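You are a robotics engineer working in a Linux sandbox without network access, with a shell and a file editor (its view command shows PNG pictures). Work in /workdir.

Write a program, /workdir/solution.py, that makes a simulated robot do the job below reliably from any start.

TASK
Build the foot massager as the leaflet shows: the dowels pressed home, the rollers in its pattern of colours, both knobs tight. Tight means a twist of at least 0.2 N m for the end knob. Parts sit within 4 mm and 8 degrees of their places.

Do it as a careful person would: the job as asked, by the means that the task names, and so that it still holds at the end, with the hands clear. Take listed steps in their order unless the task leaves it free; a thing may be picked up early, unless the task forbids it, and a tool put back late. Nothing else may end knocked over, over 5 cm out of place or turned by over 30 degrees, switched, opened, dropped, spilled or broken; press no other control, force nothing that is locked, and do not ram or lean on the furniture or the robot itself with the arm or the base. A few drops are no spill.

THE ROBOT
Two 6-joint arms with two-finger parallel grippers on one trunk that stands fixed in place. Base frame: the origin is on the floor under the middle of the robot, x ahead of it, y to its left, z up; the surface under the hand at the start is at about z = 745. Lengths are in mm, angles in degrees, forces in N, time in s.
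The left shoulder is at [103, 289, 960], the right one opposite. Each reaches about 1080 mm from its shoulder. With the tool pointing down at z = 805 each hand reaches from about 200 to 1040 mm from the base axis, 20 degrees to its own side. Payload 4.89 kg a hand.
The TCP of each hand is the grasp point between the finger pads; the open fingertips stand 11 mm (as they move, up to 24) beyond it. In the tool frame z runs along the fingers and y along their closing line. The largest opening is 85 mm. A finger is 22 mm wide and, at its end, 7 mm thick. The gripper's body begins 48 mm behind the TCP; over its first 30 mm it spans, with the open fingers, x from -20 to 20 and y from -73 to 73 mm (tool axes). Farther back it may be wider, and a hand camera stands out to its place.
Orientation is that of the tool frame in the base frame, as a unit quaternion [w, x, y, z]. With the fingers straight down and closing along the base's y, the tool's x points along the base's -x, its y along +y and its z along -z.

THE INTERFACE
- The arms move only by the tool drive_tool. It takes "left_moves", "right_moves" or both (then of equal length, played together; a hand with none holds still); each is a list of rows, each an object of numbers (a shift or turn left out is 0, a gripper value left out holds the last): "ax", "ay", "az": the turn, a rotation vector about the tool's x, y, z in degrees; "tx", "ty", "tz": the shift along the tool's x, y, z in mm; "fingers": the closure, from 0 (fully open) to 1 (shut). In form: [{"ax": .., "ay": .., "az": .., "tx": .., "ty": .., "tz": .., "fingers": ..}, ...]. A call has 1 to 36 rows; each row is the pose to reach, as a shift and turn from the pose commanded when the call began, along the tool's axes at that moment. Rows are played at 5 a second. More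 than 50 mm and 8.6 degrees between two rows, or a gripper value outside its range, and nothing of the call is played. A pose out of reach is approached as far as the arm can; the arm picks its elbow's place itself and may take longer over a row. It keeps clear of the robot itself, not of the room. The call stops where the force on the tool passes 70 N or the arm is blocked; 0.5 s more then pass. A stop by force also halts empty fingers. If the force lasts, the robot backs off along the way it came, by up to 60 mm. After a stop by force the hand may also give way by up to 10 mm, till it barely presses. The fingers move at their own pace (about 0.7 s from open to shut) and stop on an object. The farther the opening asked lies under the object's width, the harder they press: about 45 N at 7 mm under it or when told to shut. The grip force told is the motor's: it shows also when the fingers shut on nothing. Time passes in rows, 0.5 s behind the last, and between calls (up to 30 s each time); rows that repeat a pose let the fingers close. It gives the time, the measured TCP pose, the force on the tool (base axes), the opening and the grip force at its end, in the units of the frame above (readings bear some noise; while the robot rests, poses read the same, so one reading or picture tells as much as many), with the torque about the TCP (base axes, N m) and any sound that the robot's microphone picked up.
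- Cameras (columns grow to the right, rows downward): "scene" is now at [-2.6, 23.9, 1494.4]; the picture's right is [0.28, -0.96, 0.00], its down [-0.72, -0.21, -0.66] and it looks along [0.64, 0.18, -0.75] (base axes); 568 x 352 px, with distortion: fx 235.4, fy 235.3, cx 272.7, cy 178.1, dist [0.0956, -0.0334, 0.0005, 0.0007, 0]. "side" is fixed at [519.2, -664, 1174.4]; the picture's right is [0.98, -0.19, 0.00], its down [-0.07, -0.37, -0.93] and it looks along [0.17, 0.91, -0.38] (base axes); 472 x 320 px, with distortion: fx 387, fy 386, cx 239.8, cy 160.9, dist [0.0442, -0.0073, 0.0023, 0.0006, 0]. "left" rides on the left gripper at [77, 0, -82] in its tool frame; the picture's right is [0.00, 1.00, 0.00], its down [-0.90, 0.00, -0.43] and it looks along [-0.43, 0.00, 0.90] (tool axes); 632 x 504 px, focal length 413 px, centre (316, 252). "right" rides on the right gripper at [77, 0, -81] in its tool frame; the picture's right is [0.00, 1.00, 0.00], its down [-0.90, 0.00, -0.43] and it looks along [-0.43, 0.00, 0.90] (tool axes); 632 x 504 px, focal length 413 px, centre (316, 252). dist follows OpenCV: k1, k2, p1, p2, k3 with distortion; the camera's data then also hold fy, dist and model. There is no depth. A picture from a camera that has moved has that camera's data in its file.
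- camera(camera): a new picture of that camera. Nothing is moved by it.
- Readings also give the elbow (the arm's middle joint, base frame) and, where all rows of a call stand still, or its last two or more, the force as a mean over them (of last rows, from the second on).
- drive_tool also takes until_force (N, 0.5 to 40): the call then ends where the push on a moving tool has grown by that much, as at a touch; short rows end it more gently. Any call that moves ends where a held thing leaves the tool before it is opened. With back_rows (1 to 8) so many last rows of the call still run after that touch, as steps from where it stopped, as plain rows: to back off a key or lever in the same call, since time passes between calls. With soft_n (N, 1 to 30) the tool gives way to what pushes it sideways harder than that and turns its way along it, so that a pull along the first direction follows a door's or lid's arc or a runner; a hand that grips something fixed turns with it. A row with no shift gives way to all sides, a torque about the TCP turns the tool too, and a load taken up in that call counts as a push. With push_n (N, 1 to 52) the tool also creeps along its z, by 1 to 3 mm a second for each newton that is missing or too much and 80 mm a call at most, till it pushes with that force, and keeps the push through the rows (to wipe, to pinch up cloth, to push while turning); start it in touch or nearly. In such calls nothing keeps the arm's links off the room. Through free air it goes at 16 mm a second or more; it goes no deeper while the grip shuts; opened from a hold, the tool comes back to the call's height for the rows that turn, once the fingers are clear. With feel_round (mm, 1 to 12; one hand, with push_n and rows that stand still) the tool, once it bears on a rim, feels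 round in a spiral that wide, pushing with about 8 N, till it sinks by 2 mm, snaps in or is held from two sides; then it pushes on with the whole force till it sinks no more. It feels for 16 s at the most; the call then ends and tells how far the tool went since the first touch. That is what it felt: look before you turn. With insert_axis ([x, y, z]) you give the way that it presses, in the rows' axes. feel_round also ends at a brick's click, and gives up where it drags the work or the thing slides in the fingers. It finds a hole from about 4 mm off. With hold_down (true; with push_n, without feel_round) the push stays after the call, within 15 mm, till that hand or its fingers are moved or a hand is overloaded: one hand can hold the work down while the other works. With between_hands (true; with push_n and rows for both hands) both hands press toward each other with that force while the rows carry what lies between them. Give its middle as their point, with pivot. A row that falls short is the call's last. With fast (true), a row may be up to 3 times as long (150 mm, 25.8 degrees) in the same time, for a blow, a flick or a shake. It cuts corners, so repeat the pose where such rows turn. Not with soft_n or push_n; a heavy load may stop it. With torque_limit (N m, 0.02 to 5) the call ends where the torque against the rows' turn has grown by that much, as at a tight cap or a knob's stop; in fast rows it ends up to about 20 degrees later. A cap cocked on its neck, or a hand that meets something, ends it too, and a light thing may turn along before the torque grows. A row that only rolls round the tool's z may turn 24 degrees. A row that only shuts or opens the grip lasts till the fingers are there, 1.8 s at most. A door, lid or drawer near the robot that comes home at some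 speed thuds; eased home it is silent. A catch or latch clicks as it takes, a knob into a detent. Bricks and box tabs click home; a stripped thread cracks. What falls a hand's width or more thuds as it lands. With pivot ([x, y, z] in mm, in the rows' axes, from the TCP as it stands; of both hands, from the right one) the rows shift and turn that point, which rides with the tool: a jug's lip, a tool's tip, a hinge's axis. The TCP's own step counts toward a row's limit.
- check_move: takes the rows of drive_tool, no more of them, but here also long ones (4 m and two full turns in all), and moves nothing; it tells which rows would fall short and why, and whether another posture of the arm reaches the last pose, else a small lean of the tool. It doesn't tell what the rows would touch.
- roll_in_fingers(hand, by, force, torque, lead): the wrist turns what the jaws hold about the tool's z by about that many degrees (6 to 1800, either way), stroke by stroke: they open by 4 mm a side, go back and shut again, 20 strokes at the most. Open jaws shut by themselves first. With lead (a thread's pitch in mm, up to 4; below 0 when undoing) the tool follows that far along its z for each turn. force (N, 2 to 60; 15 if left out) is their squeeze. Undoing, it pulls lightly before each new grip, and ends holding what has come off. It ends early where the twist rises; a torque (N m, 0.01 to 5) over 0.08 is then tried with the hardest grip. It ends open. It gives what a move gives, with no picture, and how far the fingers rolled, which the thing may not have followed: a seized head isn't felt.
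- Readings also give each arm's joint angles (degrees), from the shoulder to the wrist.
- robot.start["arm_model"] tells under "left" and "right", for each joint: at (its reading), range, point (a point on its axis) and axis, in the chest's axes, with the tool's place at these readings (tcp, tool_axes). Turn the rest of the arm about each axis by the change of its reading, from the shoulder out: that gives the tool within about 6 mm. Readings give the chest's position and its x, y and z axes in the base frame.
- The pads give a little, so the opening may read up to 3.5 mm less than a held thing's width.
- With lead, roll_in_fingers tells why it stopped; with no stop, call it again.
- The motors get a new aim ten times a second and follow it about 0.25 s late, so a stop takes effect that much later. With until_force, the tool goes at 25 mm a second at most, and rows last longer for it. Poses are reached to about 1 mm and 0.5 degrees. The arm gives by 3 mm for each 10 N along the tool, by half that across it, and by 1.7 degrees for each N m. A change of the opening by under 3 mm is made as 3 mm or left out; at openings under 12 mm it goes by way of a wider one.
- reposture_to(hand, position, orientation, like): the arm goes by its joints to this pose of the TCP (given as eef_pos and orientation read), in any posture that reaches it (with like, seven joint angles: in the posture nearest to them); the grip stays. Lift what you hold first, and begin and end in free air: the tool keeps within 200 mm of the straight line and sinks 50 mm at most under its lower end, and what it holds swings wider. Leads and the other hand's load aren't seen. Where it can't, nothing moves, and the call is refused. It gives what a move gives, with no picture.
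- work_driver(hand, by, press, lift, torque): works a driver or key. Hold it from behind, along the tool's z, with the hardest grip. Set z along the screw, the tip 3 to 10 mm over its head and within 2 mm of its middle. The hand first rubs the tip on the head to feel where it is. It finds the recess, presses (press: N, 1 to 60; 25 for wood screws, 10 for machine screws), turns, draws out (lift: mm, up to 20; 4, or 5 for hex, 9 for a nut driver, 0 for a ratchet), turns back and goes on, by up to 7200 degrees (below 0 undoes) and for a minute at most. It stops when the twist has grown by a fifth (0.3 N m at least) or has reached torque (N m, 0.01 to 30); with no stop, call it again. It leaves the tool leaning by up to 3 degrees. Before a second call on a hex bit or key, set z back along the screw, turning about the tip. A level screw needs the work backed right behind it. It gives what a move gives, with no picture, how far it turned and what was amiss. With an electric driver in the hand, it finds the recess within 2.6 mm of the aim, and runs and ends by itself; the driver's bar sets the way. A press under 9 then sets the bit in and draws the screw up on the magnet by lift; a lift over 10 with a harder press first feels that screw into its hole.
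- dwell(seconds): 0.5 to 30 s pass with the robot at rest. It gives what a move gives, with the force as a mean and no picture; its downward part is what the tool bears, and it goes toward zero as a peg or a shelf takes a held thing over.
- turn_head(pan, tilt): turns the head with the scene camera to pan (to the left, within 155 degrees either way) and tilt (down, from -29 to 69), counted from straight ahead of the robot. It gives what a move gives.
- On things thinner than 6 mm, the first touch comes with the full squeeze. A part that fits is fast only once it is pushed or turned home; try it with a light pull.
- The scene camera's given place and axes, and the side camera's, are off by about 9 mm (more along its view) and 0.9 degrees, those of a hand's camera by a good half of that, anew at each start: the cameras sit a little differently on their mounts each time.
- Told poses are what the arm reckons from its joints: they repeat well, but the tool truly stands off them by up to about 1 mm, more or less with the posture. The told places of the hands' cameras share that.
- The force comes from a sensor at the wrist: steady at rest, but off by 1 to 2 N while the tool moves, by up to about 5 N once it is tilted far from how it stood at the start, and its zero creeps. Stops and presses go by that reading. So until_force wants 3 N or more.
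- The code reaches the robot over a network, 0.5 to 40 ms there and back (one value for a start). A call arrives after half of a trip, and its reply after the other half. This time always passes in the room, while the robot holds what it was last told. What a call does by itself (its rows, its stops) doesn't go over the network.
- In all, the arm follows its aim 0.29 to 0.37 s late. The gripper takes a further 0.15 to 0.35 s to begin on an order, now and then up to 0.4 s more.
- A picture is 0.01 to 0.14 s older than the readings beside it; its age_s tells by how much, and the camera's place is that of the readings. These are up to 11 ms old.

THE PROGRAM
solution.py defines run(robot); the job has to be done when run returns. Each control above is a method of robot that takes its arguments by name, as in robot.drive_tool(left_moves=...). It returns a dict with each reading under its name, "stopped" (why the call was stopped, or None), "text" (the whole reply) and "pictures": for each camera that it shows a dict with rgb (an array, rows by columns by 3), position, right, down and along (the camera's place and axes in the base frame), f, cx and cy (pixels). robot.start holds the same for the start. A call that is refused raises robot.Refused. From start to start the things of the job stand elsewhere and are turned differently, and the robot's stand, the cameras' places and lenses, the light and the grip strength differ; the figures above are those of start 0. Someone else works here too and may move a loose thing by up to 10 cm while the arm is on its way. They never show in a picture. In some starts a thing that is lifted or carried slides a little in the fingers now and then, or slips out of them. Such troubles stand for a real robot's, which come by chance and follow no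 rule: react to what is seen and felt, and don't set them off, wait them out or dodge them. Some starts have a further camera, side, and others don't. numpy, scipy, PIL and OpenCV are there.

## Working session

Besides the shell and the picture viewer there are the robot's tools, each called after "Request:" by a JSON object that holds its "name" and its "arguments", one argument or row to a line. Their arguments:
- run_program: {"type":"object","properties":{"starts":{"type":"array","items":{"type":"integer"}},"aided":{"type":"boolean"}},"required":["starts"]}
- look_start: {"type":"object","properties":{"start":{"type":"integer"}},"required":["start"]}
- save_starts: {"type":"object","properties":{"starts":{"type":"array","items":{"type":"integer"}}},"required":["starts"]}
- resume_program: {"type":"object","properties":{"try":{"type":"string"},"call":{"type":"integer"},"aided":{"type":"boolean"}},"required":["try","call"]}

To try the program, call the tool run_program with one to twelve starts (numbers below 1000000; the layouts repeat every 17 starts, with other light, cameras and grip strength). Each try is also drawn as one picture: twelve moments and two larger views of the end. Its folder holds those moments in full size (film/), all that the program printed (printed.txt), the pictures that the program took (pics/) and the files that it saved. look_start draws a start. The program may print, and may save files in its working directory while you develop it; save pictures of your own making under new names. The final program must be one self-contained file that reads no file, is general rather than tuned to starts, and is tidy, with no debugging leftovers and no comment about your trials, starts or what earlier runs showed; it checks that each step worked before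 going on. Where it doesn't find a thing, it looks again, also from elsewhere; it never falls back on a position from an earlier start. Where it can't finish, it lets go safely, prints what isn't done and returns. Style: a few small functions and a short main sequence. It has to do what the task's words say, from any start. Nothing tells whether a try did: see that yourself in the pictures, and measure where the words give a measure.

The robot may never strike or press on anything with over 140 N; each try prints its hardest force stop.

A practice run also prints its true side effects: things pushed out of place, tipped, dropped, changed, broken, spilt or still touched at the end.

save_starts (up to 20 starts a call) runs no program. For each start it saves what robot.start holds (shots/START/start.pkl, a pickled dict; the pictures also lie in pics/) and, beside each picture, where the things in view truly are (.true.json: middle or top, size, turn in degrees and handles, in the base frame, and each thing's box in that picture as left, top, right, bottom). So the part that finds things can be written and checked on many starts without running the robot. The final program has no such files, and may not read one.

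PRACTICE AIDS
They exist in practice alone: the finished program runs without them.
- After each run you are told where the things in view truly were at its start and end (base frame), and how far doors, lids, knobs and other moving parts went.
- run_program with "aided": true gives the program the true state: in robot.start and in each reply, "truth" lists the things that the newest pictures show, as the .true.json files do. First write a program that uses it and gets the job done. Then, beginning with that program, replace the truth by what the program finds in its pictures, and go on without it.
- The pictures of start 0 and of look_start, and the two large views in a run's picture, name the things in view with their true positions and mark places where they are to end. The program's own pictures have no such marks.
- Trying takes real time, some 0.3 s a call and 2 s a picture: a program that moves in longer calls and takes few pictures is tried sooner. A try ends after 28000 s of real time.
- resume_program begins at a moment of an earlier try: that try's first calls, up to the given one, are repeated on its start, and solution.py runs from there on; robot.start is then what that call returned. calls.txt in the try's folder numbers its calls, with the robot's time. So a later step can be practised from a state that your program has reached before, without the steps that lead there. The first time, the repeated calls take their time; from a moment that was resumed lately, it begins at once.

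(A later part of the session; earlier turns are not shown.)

```bash
cd /workdir; sed -n 1,330p solution.py
```

```text
"""Builds the foot massager: dowels, rollers in the leaflet's pattern, side rail, knobs.

Lengths are in mm, angles in degrees, forces in N. A pose is a 4 x 4 matrix; that of a part
has its origin in the middle of the underside, with z up.
"""
import math
from collections import namedtuple
from contextlib import suppress
from copy import copy
from itertools import islice, product

import cv2
import numpy as np
from scipy.optimize import least_squares
from scipy.spatial.transform import Rotation

UP = np.array([0., 0., 1.])
TABLE = 745.
DOWELS, RODS = (27, -27), (81, -81)                     # along the frame, left one first
BASE_TOP, SHOULDER, DOWEL_TOP, ROD_TOP = 16, 138, 150, 164      # above the table
TIP = 3.4                                               # the radius of a rod's threaded end
CLEAR, HIGH = TABLE + 240, TABLE + 335                  # the TCP passes over everything, also with a dowel
REACH = 807                                             # from a shoulder to the end of its forearm
STUDDED_LAYERS = [('brown', 'red'), ('red', 'brown')] * 2
RIBBED_LAYERS = [('ribbed', 'ribbed')] * 3


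class Setback(Exception):
    """A step went wrong in a way that a fresh look and another attempt may put right."""


# ---------------------------------------------------------------- geometry

def wrap(angle):
    return (angle + 180) % 360 - 180


def heading(angle):
    return np.array([math.cos(math.radians(angle)), math.sin(math.radians(angle)), 0.])


def azimuth(vector):
    return math.degrees(math.atan2(vector[1], vector[0]))


def pose(place=(0, 0, 0), turn=(0, 0, 0)):
    """The pose at a place, turned by a rotation vector."""
    matrix = np.eye(4)
    matrix[:3, :3], matrix[:3, 3] = cv2.Rodrigues(np.radians(np.array(turn, float)))[0], place
    return matrix


def change_of(matrix):
    """The shift and the rotation vector of a pose."""
    return np.r_[matrix[:3, 3], Rotation.from_matrix(matrix[:3, :3]).as_rotvec(degrees=True)]


def inverse(matrix):
    return np.linalg.inv(matrix)


def carry(matrix, points):
    return np.asarray(points) @ matrix[:3, :3].T + matrix[:3, 3]


def raised(matrix, by):
    return pose(UP * by) @ matrix


def place_of(matrix):
    return matrix[:3, 3].copy()


def yaw_of(matrix):
    return azimuth(matrix[:3, 0])


def circle(radius, z, x=0):
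    return np.array([radius * heading(a) + [x, 0, z] for a in range(0, 360, 10)])


def cylinder(radius, bottom, top, x=0):
    return np.vstack([circle(radius, bottom, x), circle(radius, top, x)])


def slab(length, width, radius, z):
    corner = np.array([radius * heading(a) + [length / 2 - radius, width / 2 - radius, z] for a in (0, 30, 60, 90)])
    return np.vstack([corner * [i, j, 1] for i, j in product((1, -1), repeat=2)])


def box(*spans):
    return np.array(list(product(*spans)), float)


# ---------------------------------------------------------------- pictures

def told_pose(data):
    camera = pose(data['position'])
    camera[:3, :3] = np.column_stack([data['right'], data['down'], data['along']])
    return camera


class Picture:
    """A camera picture with its pose and its colours relative to the green table top."""

    def __init__(self, data, mount, tool=pose()):
        self.data, self.tool, self.pose = data, tool, tool @ mount
        self.rgb = cv2.GaussianBlur(data['rgb'].astype('f4'), (0, 0), .8)
        red, green, blue = cv2.split(cv2.GaussianBlur(self.rgb, (0, 0), .9) + 3)
        warm, cold = np.log(red / green), np.log(blue / green)
        lit, tint = green > np.percentile(green, 30), np.maximum(warm, cold)
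        lit &= cold < np.median(cold[lit & (tint <= np.percentile(tint[lit], 8))]) + .15
        top = lit & (warm < np.percentile(warm[lit], 8) + .07)
        self.warm, self.cold = warm - np.median(warm[top]), cold - np.median(cold[top])
        self.light = green / np.median(green[top])
        around = cv2.morphologyEx(np.minimum(self.light, 1), cv2.MORPH_CLOSE, np.ones((61, 61)))
        self.table = ((self.warm < .11) & (self.cold < .2) & (self.light > .5 * around)).astype('f4')
        self.shown = np.ones_like(self.table)

    def pixels(self, points):
        """Where points given in the camera's own frame appear."""
        ray = points[..., :2] / np.maximum(points[..., 2:], 1)
        if 'dist' in self.data:
            square = np.minimum((ray ** 2).sum(-1, keepdims=True), 2.2)
            ray = ray * (1 + self.data['dist'][0] * square + self.data['dist'][1] * square ** 2)
        return ray * self.data['f'] + [self.data['cx'] - .5, self.data['cy'] - .5]

    def project(self, points):
        return self.pixels(carry(inverse(self.pose), points))

    def at(self, layer, points):
        return sample(layer, self.project(points))

    def without(self, bodies):
        """The same picture, with what lies in line with some convex bodies marked as not shown."""
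        masked = copy(self)
        masked.shown = self.shown.copy()
        for body in bodies:
            cv2.fillConvexPoly(masked.shown, cv2.convexHull(self.project(body).clip(-9000, 9000).astype('i4')), 0)
        return masked


def sample(layer, pixels, how=cv2.INTER_LINEAR):
    return cv2.remap(layer, np.atleast_2d(pixels).reshape(-1, pixels.shape[-2], 2).astype('f4'), None, how)


# An outline is a convex body with the mix of red, green and blue that is greater inside than around it.
BRIGHT, HOLE, DARK, WARM, GREEN, ANY = (1, 0, 0), (-1, 0, 0), (0, -1, 0), (2, -2, 0), (-2, 2, 0), None
Edge = namedtuple('Edge', 'points normals pixels tried')


def trace(picture, in_camera, body, cue, reach):
    """Finds the edge of a body within some pixels of where it is expected."""
    corners = picture.pixels(carry(in_camera, body))
    ring = cv2.convexHull(corners.astype('f4'), returnPoints=False)[:, 0]
    ring = np.r_[ring, ring[0]]
    way = np.r_[0, np.cumsum(np.linalg.norm(np.diff(corners[ring], axis=0), axis=1))]
    stops = np.linspace(0, way[-1], int(np.clip(way[-1] / 2.5, 16, 240)), endpoint=False)
    side = np.searchsorted(way, stops, 'right') - 1
    share = ((stops - way[side]) / np.diff(way)[side])[:, None]
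    points = body[ring[side]] * (1 - share) + body[ring[side + 1]] * share
    normals = np.diff(corners[ring], axis=0)[side, ::-1] * [1, -1] / np.diff(way)[side, None]
    steps = np.arange(-reach - 1.5, reach + 1.6, .5)
    expected = picture.pixels(carry(in_camera, points))
    lines = expected[:, None] + normals[:, None] * steps[:, None]
    rgb = sample(picture.rgb, lines, cv2.INTER_CUBIC)
    fall = (rgb[:, :-4] - rgb[:, 4:]) / (rgb.mean((1, 2), keepdims=True) + 10)
    fall = fall @ cue if cue else np.linalg.norm(fall, axis=2) / 1.5
    low, mid, high = fall[:, :-2], fall[:, 1:-1], fall[:, 2:]
    peaks = mid * (mid > .08) * (mid >= low) * (mid >= high) * np.exp(-.5 * (steps[3:-3] / reach) ** 2)
    best = np.arange(len(stops)), peaks.argmax(1)
    offset = steps[3:-3][best[1]] + .25 * (low - high)[best] / np.minimum((low + high - 2 * mid)[best], -1e-6)
    shown = sample(picture.shown, lines, cv2.INTER_NEAREST).all(1)
    good = shown & (peaks[best] > 0)
    return Edge(points[good], normals[good], (expected + normals * offset[:, None])[good], shown.sum())


def fit(views, placing, spread, reaches):
    """Fits unknowns of the given spread, so that the outlines of each (picture, outlines) meet its edges.

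    placing(unknowns) gives the pose of each view's outlines in its camera.
    Returns the unknowns and, for each view and outline, how many edge points agree and how many were tried.
    """
    spread = np.array(spread, float)
    x = np.zeros(len(spread))

    def misses(x):
        return [[((picture.pixels(carry(placed, edge.points)) - edge.pixels) * edge.normals).sum(1) for edge in found]
                for (picture, _), placed, found in zip(views, placing(x * spread), edges)]

    def cost(x):
        miss = np.concatenate([part for view in misses(x) for part in view]) * 4 / reach
        return np.r_[np.sign(miss) * np.sqrt(np.log1p(miss ** 2)), 2 * x]

    for reach in reaches:
        edges = [[trace(picture, placed, body, cue, reach) for body, cue in outlines]
                 for (picture, outlines), placed in zip(views, placing(x * spread))]
        x = least_squares(cost, x, method='lm', xtol=1e-4, ftol=1e-4).x
    return x * spread, [np.array([[(abs(miss) < 1.3).sum(), edge.tried] for miss, edge in zip(*view)])
                        for view in zip(misses(x), edges)]


def share_of(found):
    return found[1]


def locate(views, guess, spread, reaches=(8, 4, 2)):
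    """Refines a pose (spread: shift and turn in its own axes); also tells what share of its outlines is seen."""
    if not views:
        return guess, 0
    free = np.flatnonzero(spread)
    cameras = [inverse(picture.pose) for picture, _ in views]

    def moved(x):
        change = np.zeros(6)
        change[free] = x
        return guess @ pose(change[:3], change[3:])

    x, counts = fit(views, lambda x: cameras @ moved(x), np.array(spread)[free], reaches)
    agreed, tried = np.vstack(counts).sum(0)
    return moved(x), agreed / max(tried, 30)


# ---------------------------------------------------------------- the parts

# A part is held at grip_height and grip_along from its middle, by the pads so far behind the fingertips.
# It can be held alike at every turn by its symmetry. Its outlines are those on the table, in the hand and on the frame.
Kind = namedtuple('Kind', 'length width height grip_height pad symmetry outlines in_hand on_frame grip_along',
                  defaults=[0])


def peg(radius, bottom, top, chamfer, x=0):
    return np.vstack([cylinder(radius, bottom + chamfer, top - chamfer, x), cylinder(radius - chamfer, bottom, top, x)])


def roller(height, radius):
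    body = np.vstack([cylinder(18.3, 0, height), cylinder(radius, 3.6, height - 3.6)])
    bore, rim = (circle(6.5, height - 1.1), HOLE), (circle(18.3, height), ANY)
    return Kind(39, 39, height, height - 10, 10, 15, [(body, WARM), bore], [(body, ANY), bore], [rim])


def plank(*holes):
    """The frame's base or the rail, with holes given as (radius, places)."""
    top = slab(226, 54, 20, 16)
    whole = np.vstack([top, top - 16 * UP]), WARM
    rims = [circle(radius, 16, x) for radius, places in holes for x in places]
    dark, green = ([(rim, cue) for rim in rims] for cue in (HOLE, GREEN))
    return Kind(226, 54, 16, 13, 10, 180, [(top, BRIGHT)] + dark, [whole] + green, [whole] + dark)


KNOB = np.vstack([cylinder(14.3, 0, 19), circle(12.5, 21), circle(5, 23)])
KINDS = {
    'frame': plank((6.2, DOWELS)), 'rail': plank((6.8, DOWELS), (4.8, RODS)),
    'stand': Kind(100, 50, 27, 0, 0, 180, [(slab(100, 50, 5, 27), BRIGHT)], [], []),
    'dowel': Kind(12, 12, 143, 127, 16, 15, *([(peg(6, bottom, 143, 2), ANY)] for bottom in (22, 0, 8))),
    'knob': Kind(28, 28, 22, 15, 10, 15, *([(KNOB, cue)] for cue in (DARK, ANY, ANY))),
    'ribbed': roller(40, 20.2), 'red': roller(30, 19.5), 'brown': roller(30, 19.5),
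}
COLOURS = {**dict.fromkeys(KINDS, 'wood'), 'red': 'red', 'brown': 'brown', 'knob': 'black'}
CELL = 2.5


def toppled(kind, quarters):
    """The pose of a round part that has fallen over by quarter turns, its top toward x."""
    upright = KINDS[kind]
    middle = (upright.width if quarters == 1 else upright.height) / 2
    return pose(UP * middle, (0, 90 * quarters, 0)) @ pose(-UP * upright.height / 2)


def fallen_kind(kind, quarters):
    """A round part as it lies on its side (one quarter turn) or stands on its head (two)."""
    _, width, height = KINDS[kind][:3]
    body = {'knob': KNOB, 'dowel': peg(6, 0, height, 2)}.get(kind, roller(height, width / 2).outlines[0][0])
    outlines = [[(carry(toppled(kind, quarters), body), DARK if kind == 'knob' else WARM)]] * 3
    if quarters == 2:
        return Kind(width, width, height, height / 2, 7, 15, *outlines)
    return Kind(height, width, width, width / 2, 7, 360 if kind == 'knob' else 180, *outlines, 52 * (kind == 'dowel'))


class Part:
    """A part at a pose; fallen counts the quarter turns by which it is not upright."""

    def __init__(self, kind, where, fallen=0):
        self.kind, self.pose, self.fallen, self.leans, self.share = kind, where, fallen, False, 0
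        vars(self).update((fallen_kind(kind, fallen) if fallen else KINDS[kind])._asdict())
        self.oblong, self.span, self.turn = self.length != self.width, self.width, 0

    @property
    def place(self):
        return place_of(self.pose)

    def regarded(self, turn, along=0):
        """The same part with its axes turned, to be held along those. Held askew, it spans more than its width."""
        other, change = copy(self), pose(turn=UP * turn)
        other.pose = self.pose @ change
        other.outlines = [(carry(inverse(change), body), cue) for body, cue in self.outlines]
        other.span = abs(heading(turn)[:2]) @ (self.width, self.length)
        other.width = min(self.width, self.length) if turn % 90 else other.span
        other.turn, other.grip_along = 90 * round(turn / 90), along
        return other

    def holds(self):
        """The ways to hold a part just for moving it: also off its middle and, if it lies, by its ends or askew."""
        turns = range(0, self.symmetry, 15) if self.fallen == 1 and self.kind != 'dowel' else [0]
        alongs = self.length * np.array([0, .3, -.3, .44, -.44] if self.oblong else [0, .15, -.15])
        return [self.regarded(turn, along) for turn in turns for along in ([0] if turn % 90 else alongs)]

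    def body(self, margin):
        if not self.oblong:
            return cylinder(self.width / 2 + margin, -margin, self.height + margin)
        return np.vstack([slab(self.length + 2 * margin, self.width + 2 * margin, 10, z) for z in (0, self.height)])

    def spine(self):
        """Points along the middle of the underside."""
        half = max(self.length - self.width, 0) / 2
        return np.outer(np.linspace(-half, half, 1 + int(half / 10)), (1, 0, 0))

    def posts(self):
        """The part as upright cylinders: x, y, radius, top."""
        radius = self.width / 2 + 3 * self.oblong
        return [[x, y, radius, z + self.height] for x, y, z in carry(self.pose, self.spine())]

    def apart(self, other):
        return np.linalg.norm(self.place - other.place)

    def distance_to(self, points):
        """How far points lie outside the part's ground."""
        return outside(carry(inverse(self.pose), points[..., :3]), self.length, self.width)

    def contains(self, point):
```

Request:
{"name": "run_program", "arguments": {
  "starts": [323,324,325,326,327,328]
}}

```text
start 323: the program ran to its end; ended at 1184 s after 630 calls; force stops 0; side effects: none; picture: runs/062_start323/film.png
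truly, at the start (base frame, mm): massager frame middle [680.0, 165.0, 827.0], turned -90.0 degrees; ribbed roller middle [554.0, 96.0, 765.0], turned -57.0 degrees; ribbed roller middle [883.0, 184.0, 765.0], turned -158.0 degrees; ribbed roller middle [618.0, -5.0, 765.0], turned -3.0 degrees; brown studded roller middle [608.0, 498.0, 760.0], turned -134.0 degrees; red studded roller middle [513.0, 244.0, 760.0], turned 142.0 degrees; brown studded roller middle [592.0, -176.0, 760.0], turned 179.0 degrees; red studded roller middle [895.0, -115.0, 760.0], turned 80.0 degrees; red studded roller middle [588.0, 334.0, 760.0], turned 95.0 degrees; brown studded roller middle [639.0, -114.0, 760.0], turned 4.0 degrees; red studded roller middle [552.0, -93.0, 760.0], turned -72.0 degrees; brown studded roller middle [788.0, 448.0, 760.0], turned -118.0 degrees; ribbed roller middle [675.0, 421.0, 765.0], turned -11.0 degrees; ribbed roller middle [705.0, -34.0, 765.0], turned -117.0 degrees; ribbed roller middle [751.0, 176.0, 765.0], turned -105.0 degrees; side rail middle [815.0, 245.0, 753.0], turned -90.0 degrees
truly, at the end (base frame, mm): massager frame middle [683.0, 165.0, 827.0], turned -91.0 degrees; ribbed roller middle [684.0, 246.0, 781.0], turned -111.0 degrees; ribbed roller middle [685.0, 246.0, 861.0], turned 144.0 degrees; ribbed roller middle [682.0, 84.0, 781.0], turned -36.0 degrees; brown studded roller middle [683.0, 138.0, 866.0], turned 131.0 degrees; red studded roller middle [683.0, 138.0, 776.0], turned 83.0 degrees; brown studded roller middle [683.0, 138.0, 806.0], turned -145.0 degrees; red studded roller middle [684.0, 192.0, 866.0], turned 112.0 degrees; red studded roller middle [683.0, 138.0, 836.0], turned 17.0 degrees; brown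 studded roller middle [683.0, 192.0, 776.0], turned -3.0 degrees; red studded roller middle [683.0, 192.0, 806.0], turned -37.0 degrees; brown studded roller middle [684.0, 192.0, 836.0], turned 167.0 degrees; ribbed roller middle [682.0, 84.0, 821.0], turned -77.0 degrees; ribbed roller middle [685.0, 246.0, 821.0], turned -142.0 degrees; ribbed roller middle [682.0, 84.0, 861.0], turned -24.0 degrees; side rail middle [683.0, 164.0, 891.0], turned -91.0 degrees
Setback: the fingers missed a red part

start 324: the program ran to its end; ended at 1190 s after 676 calls; force stops 0; side effects: none; picture: runs/062_start324/film.png
truly, at the start (base frame, mm): massager frame middle [673.0, -333.0, 827.0], turned -135.0 degrees; ribbed roller middle [501.0, -399.0, 765.0], turned 156.0 degrees; ribbed roller middle [991.0, -174.0, 765.0], turned -24.0 degrees; ribbed roller middle [748.0, -352.0, 765.0], turned 35.0 degrees; brown studded roller middle [908.0, -102.0, 760.0], turned 21.0 degrees; red studded roller middle [753.0, -174.0, 760.0], turned -93.0 degrees; brown studded roller middle [573.0, -239.0, 760.0], turned -79.0 degrees; red studded roller middle [552.0, -500.0, 760.0], turned 59.0 degrees; red studded roller middle [822.0, -297.0, 760.0], turned -31.0 degrees; brown studded roller middle [382.0, -511.0, 760.0], turned -164.0 degrees; red studded roller middle [351.0, -594.0, 760.0], turned -101.0 degrees; brown studded roller middle [658.0, -224.0, 760.0], turned 32.0 degrees; ribbed roller middle [904.0, -208.0, 765.0], turned 129.0 degrees; ribbed roller middle [395.0, -431.0, 765.0], turned -30.0 degrees; ribbed roller middle [489.0, -617.0, 765.0], turned -35.0 degrees; side rail middle [911.0, -345.0, 753.0], turned -140.0 degrees
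truly, at the end (base frame, mm): massager frame middle [673.0, -339.0, 827.0], turned -136.0 degrees; ribbed roller middle [732.0, -283.0, 781.0], turned -176.0 degrees; ribbed roller middle [614.0, -394.0, 861.0], turned -10.0 degrees; ribbed roller middle [614.0, -395.0, 821.0], turned -66.0 degrees; brown studded roller middle [655.0, -358.0, 866.0], turned 20.0 degrees; red studded roller middle [693.0, -320.0, 806.0], turned -101.0 degrees; brown studded roller middle [654.0, -358.0, 806.0], turned -70.0 degrees; red studded roller middle [654.0, -358.0, 836.0], turned 102.0 degrees; red studded roller middle [654.0, -357.0, 776.0], turned -36.0 degrees; brown studded roller middle [693.0, -320.0, 836.0], turned -93.0 degrees; red studded roller middle [693.0, -320.0, 866.0], turned -41.0 degrees; brown studded roller middle [692.0, -320.0, 776.0], turned 33.0 degrees; ribbed roller middle [732.0, -283.0, 821.0], turned 150.0 degrees; ribbed roller middle [732.0, -283.0, 861.0], turned 14.0 degrees; ribbed roller middle [614.0, -394.0, 781.0], turned 31.0 degrees; side rail middle [673.0, -340.0, 891.0], turned -136.0 degrees
Setback: a ribbed part slipped out of the fingers
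Setback: no ribbed part was found

start 325: the program ran to its end; ended at 1129 s after 624 calls; force stops 0; side effects: none; picture: runs/062_start325/film.png
truly, at the start (base frame, mm): massager frame middle [781.0, 204.0, 827.0], turned -89.0 degrees; ribbed roller middle [659.0, 349.0, 765.0], turned 117.0 degrees; ribbed roller middle [715.0, 603.0, 765.0], turned -2.0 degrees; ribbed roller middle [843.0, -49.0, 765.0], turned -134.0 degrees; brown studded roller middle [714.0, 540.0, 760.0], turned 81.0 degrees; red studded roller middle [828.0, 435.0, 760.0], turned 114.0 degrees; brown studded roller middle [928.0, 125.0, 760.0], turned -41.0 degrees; red studded roller middle [709.0, 4.0, 760.0], turned 168.0 degrees; red studded roller middle [755.0, 414.0, 760.0], turned -148.0 degrees; brown studded roller middle [730.0, -142.0, 760.0], turned -152.0 degrees; red studded roller middle [673.0, 200.0, 760.0], turned 44.0 degrees; brown studded roller middle [632.0, 460.0, 760.0], turned -13.0 degrees; ribbed roller middle [829.0, 529.0, 765.0], turned 136.0 degrees; ribbed roller middle [674.0, 136.0, 765.0], turned -178.0 degrees; ribbed roller middle [638.0, 13.0, 765.0], turned 98.0 degrees; side rail middle [908.0, 282.0, 753.0], turned 59.0 degrees
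truly, at the end (base frame, mm): massager frame middle [788.0, 206.0, 827.0], turned -88.0 degrees; ribbed roller middle [791.0, 125.0, 781.0], turned 56.0 degrees; ribbed roller middle [791.0, 125.0, 861.0], turned -150.0 degrees; ribbed roller middle [785.0, 287.0, 861.0], turned -167.0 degrees; brown studded roller middle [789.0, 178.0, 806.0], turned -27.0 degrees; red studded roller middle [788.0, 232.0, 866.0], turned 58.0 degrees; brown studded roller middle [789.0, 178.0, 866.0], turned -52.0 degrees; red studded roller middle [789.0, 178.0, 836.0], turned 137.0 degrees; red studded roller middle [787.0, 232.0, 806.0], turned 148.0 degrees; brown studded roller middle [788.0, 232.0, 836.0], turned -74.0 degrees; red studded roller middle [789.0, 178.0, 776.0], turned 48.0 degrees; brown studded roller middle [787.0, 232.0, 776.0], turned -67.0 degrees; ribbed roller middle [791.0, 125.0, 821.0], turned 35.0 degrees; ribbed roller middle [785.0, 287.0, 781.0], turned 135.0 degrees; ribbed roller middle [785.0, 287.0, 821.0], turned 78.0 degrees; side rail middle [788.0, 205.0, 891.0], turned -88.0 degrees

start 326: the program ran to its end; ended at 1228 s after 655 calls; force stops 0; side effects: none; picture: runs/062_start326/film.png
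truly, at the start (base frame, mm): massager frame middle [755.0, 146.0, 827.0], turned -93.0 degrees; ribbed roller middle [766.0, 306.0, 765.0], turned -163.0 degrees; ribbed roller middle [846.0, 282.0, 765.0], turned -105.0 degrees; ribbed roller middle [725.0, -32.0, 765.0], turned -123.0 degrees; brown studded roller middle [759.0, 399.0, 760.0], turned 57.0 degrees; red studded roller middle [628.0, -36.0, 760.0], turned 74.0 degrees; brown studded roller middle [938.0, -15.0, 760.0], turned -18.0 degrees; red studded roller middle [645.0, -124.0, 760.0], turned 105.0 degrees; red studded roller middle [985.0, 150.0, 760.0], turned -100.0 degrees; brown studded roller middle [789.0, -155.0, 760.0], turned 162.0 degrees; red studded roller middle [723.0, -129.0, 760.0], turned -152.0 degrees; brown studded roller middle [743.0, 522.0, 760.0], turned -55.0 degrees; ribbed roller middle [687.0, 314.0, 765.0], turned -45.0 degrees; ribbed roller middle [660.0, 242.0, 765.0], turned 114.0 degrees; ribbed roller middle [797.0, -6.0, 765.0], turned -180.0 degrees; side rail middle [915.0, 195.0, 753.0], turned -90.0 degrees
truly, at the end (base frame, mm): massager frame middle [758.0, 148.0, 827.0], turned -94.0 degrees; ribbed roller middle [764.0, 229.0, 861.0], turned 106.0 degrees; ribbed roller middle [753.0, 68.0, 781.0], turned -172.0 degrees; ribbed roller middle [752.0, 68.0, 821.0], turned -156.0 degrees; brown studded roller middle [759.0, 175.0, 776.0], turned 66.0 degrees; red studded roller middle [756.0, 122.0, 776.0], turned 95.0 degrees; brown studded roller middle [760.0, 175.0, 836.0], turned 15.0 degrees; red studded roller middle [760.0, 175.0, 806.0], turned 87.0 degrees; red studded roller middle [760.0, 176.0, 866.0], turned -147.0 degrees;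 brown studded roller middle [756.0, 122.0, 806.0], turned -164.0 degrees; red studded roller middle [757.0, 121.0, 836.0], turned -106.0 degrees; brown studded roller middle [756.0, 121.0, 866.0], turned 92.0 degrees; ribbed roller middle [764.0, 229.0, 821.0], turned -107.0 degrees; ribbed roller middle [763.0, 229.0, 781.0], turned 45.0 degrees; ribbed roller middle [753.0, 68.0, 861.0], turned 136.0 degrees; side rail middle [758.0, 148.0, 891.0], turned -94.0 degrees
Setback: the fingers missed a red part

start 327: the program ran to its end; ended at 1319 s after 662 calls; force stops 0; side effects: none; picture: runs/062_start327/film.png
truly, at the start (base frame, mm): massager frame middle [780.0, 115.0, 827.0], turned -90.0 degrees; ribbed roller middle [694.0, 307.0, 765.0], turned 61.0 degrees; ribbed roller middle [816.0, 391.0, 765.0], turned -178.0 degrees; ribbed roller middle [875.0, 49.0, 765.0], turned -178.0 degrees; brown studded roller middle [791.0, 472.0, 760.0], turned -125.0 degrees; red studded roller middle [845.0, 110.0, 760.0], turned -98.0 degrees; brown studded roller middle [637.0, -88.0, 760.0], turned -99.0 degrees; red studded roller middle [955.0, -129.0, 760.0], turned -25.0 degrees; red studded roller middle [686.0, 83.0, 760.0], turned -72.0 degrees; brown studded roller middle [887.0, -22.0, 760.0], turned -114.0 degrees; red studded roller middle [633.0, 177.0, 760.0], turned 147.0 degrees; brown studded roller middle [704.0, 175.0, 760.0], turned -96.0 degrees; ribbed roller middle [898.0, 370.0, 765.0], turned 66.0 degrees; ribbed roller middle [725.0, -142.0, 765.0], turned 160.0 degrees; ribbed roller middle [780.0, 277.0, 765.0], turned -72.0 degrees; side rail middle [920.0, 196.0, 753.0], turned -90.0 degrees
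truly, at the end (base frame, mm): massager frame middle [785.0, 114.0, 827.0], turned -76.0 degrees; ribbed roller middle [804.0, 35.0, 781.0], turned -4.0 degrees; ribbed roller middle [765.0, 192.0, 861.0], turned 104.0 degrees; ribbed roller middle [804.0, 35.0, 861.0], turned -156.0 degrees; brown studded roller middle [791.0, 88.0, 866.0], turned 99.0 degrees; red studded roller middle [791.0, 88.0, 836.0], turned 60.0 degrees; brown studded roller middle [791.0, 88.0, 806.0], turned -110.0 degrees; red studded roller middle [779.0, 141.0, 866.0], turned 34.0 degrees; red studded roller middle [791.0, 88.0, 776.0], turned -44.0 degrees; brown studded roller middle [778.0, 140.0, 836.0], turned -68.0 degrees; red studded roller middle [778.0, 140.0, 806.0], turned 142.0 degrees; brown studded roller middle [779.0, 140.0, 776.0], turned -106.0 degrees; ribbed roller middle [765.0, 192.0, 821.0], turned 13.0 degrees; ribbed roller middle [804.0, 35.0, 821.0], turned 150.0 degrees; ribbed roller middle [765.0, 192.0, 781.0], turned -103.0 degrees; side rail middle [785.0, 114.0, 891.0], turned -76.0 degrees
Setback: the fingers missed a red part

start 328: the program ran to its end; ended at 1262 s after 662 calls; force stops 0; side effects: none; picture: runs/062_start328/film.png
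truly, at the start (base frame, mm): massager frame middle [716.0, 205.0, 827.0], turned -91.0 degrees; ribbed roller middle [677.0, 419.0, 765.0], turned -65.0 degrees; ribbed roller middle [949.0, 462.0, 765.0], turned 104.0 degrees; ribbed roller middle [581.0, 166.0, 765.0], turned 100.0 degrees; brown studded roller middle [586.0, 342.0, 760.0], turned 149.0 degrees; red studded roller middle [662.0, 541.0, 760.0], turned -30.0 degrees; brown studded roller middle [606.0, -112.0, 760.0], turned 77.0 degrees; red studded roller middle [881.0, -85.0, 760.0], turned -27.0 degrees; red studded roller middle [643.0, 124.0, 760.0], turned 97.0 degrees; brown studded roller middle [834.0, -171.0, 760.0], turned 117.0 degrees; red studded roller middle [683.0, -115.0, 760.0], turned -131.0 degrees; brown studded roller middle [576.0, -37.0, 760.0], turned -2.0 degrees; ribbed roller middle [863.0, 403.0, 765.0], turned 13.0 degrees; ribbed roller middle [652.0, 43.0, 765.0], turned 18.0 degrees; ribbed roller middle [996.0, -114.0, 765.0], turned 52.0 degrees; side rail middle [879.0, 137.0, 753.0], turned -102.0 degrees
truly, at the end (base frame, mm): massager frame middle [718.0, 202.0, 827.0], turned -93.0 degrees; ribbed roller middle [723.0, 283.0, 821.0], turned -17.0 degrees; ribbed roller middle [723.0, 283.0, 861.0], turned 127.0 degrees; ribbed roller middle [722.0, 282.0, 781.0], turned 164.0 degrees; brown studded roller middle [719.0, 228.0, 776.0], turned 103.0 degrees; red studded roller middle [719.0, 228.0, 866.0], turned -163.0 degrees; brown studded roller middle [719.0, 228.0, 836.0], turned 59.0 degrees; red studded roller middle [718.0, 175.0, 836.0], turned 32.0 degrees; red studded roller middle [718.0, 175.0, 776.0], turned 97.0 degrees; brown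 studded roller middle [718.0, 174.0, 866.0], turned 159.0 degrees; red studded roller middle [720.0, 228.0, 806.0], turned -161.0 degrees; brown studded roller middle [718.0, 175.0, 806.0], turned -19.0 degrees; ribbed roller middle [714.0, 121.0, 821.0], turned -64.0 degrees; ribbed roller middle [714.0, 121.0, 781.0], turned -16.0 degrees; ribbed roller middle [714.0, 121.0, 861.0], turned 100.0 degrees; side rail middle [719.0, 201.0, 891.0], turned 87.0 degrees
Setback: the fingers missed a red part
```

```bash
cd /workdir; ls runs/062_start327; cat runs/062_start32*/printed.txt
```

```text
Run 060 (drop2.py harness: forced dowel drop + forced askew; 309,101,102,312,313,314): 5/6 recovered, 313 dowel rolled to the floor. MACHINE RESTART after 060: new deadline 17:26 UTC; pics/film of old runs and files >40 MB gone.
calls.txt
film
film.png
pics
printed.txt
solution.py
Setback: the fingers missed a red part
Setback: a ribbed part slipped out of the fingers
Setback: no ribbed part was found
Setback: the fingers missed a red part
Setback: the fingers missed a red part
Setback: the fingers missed a red part
```

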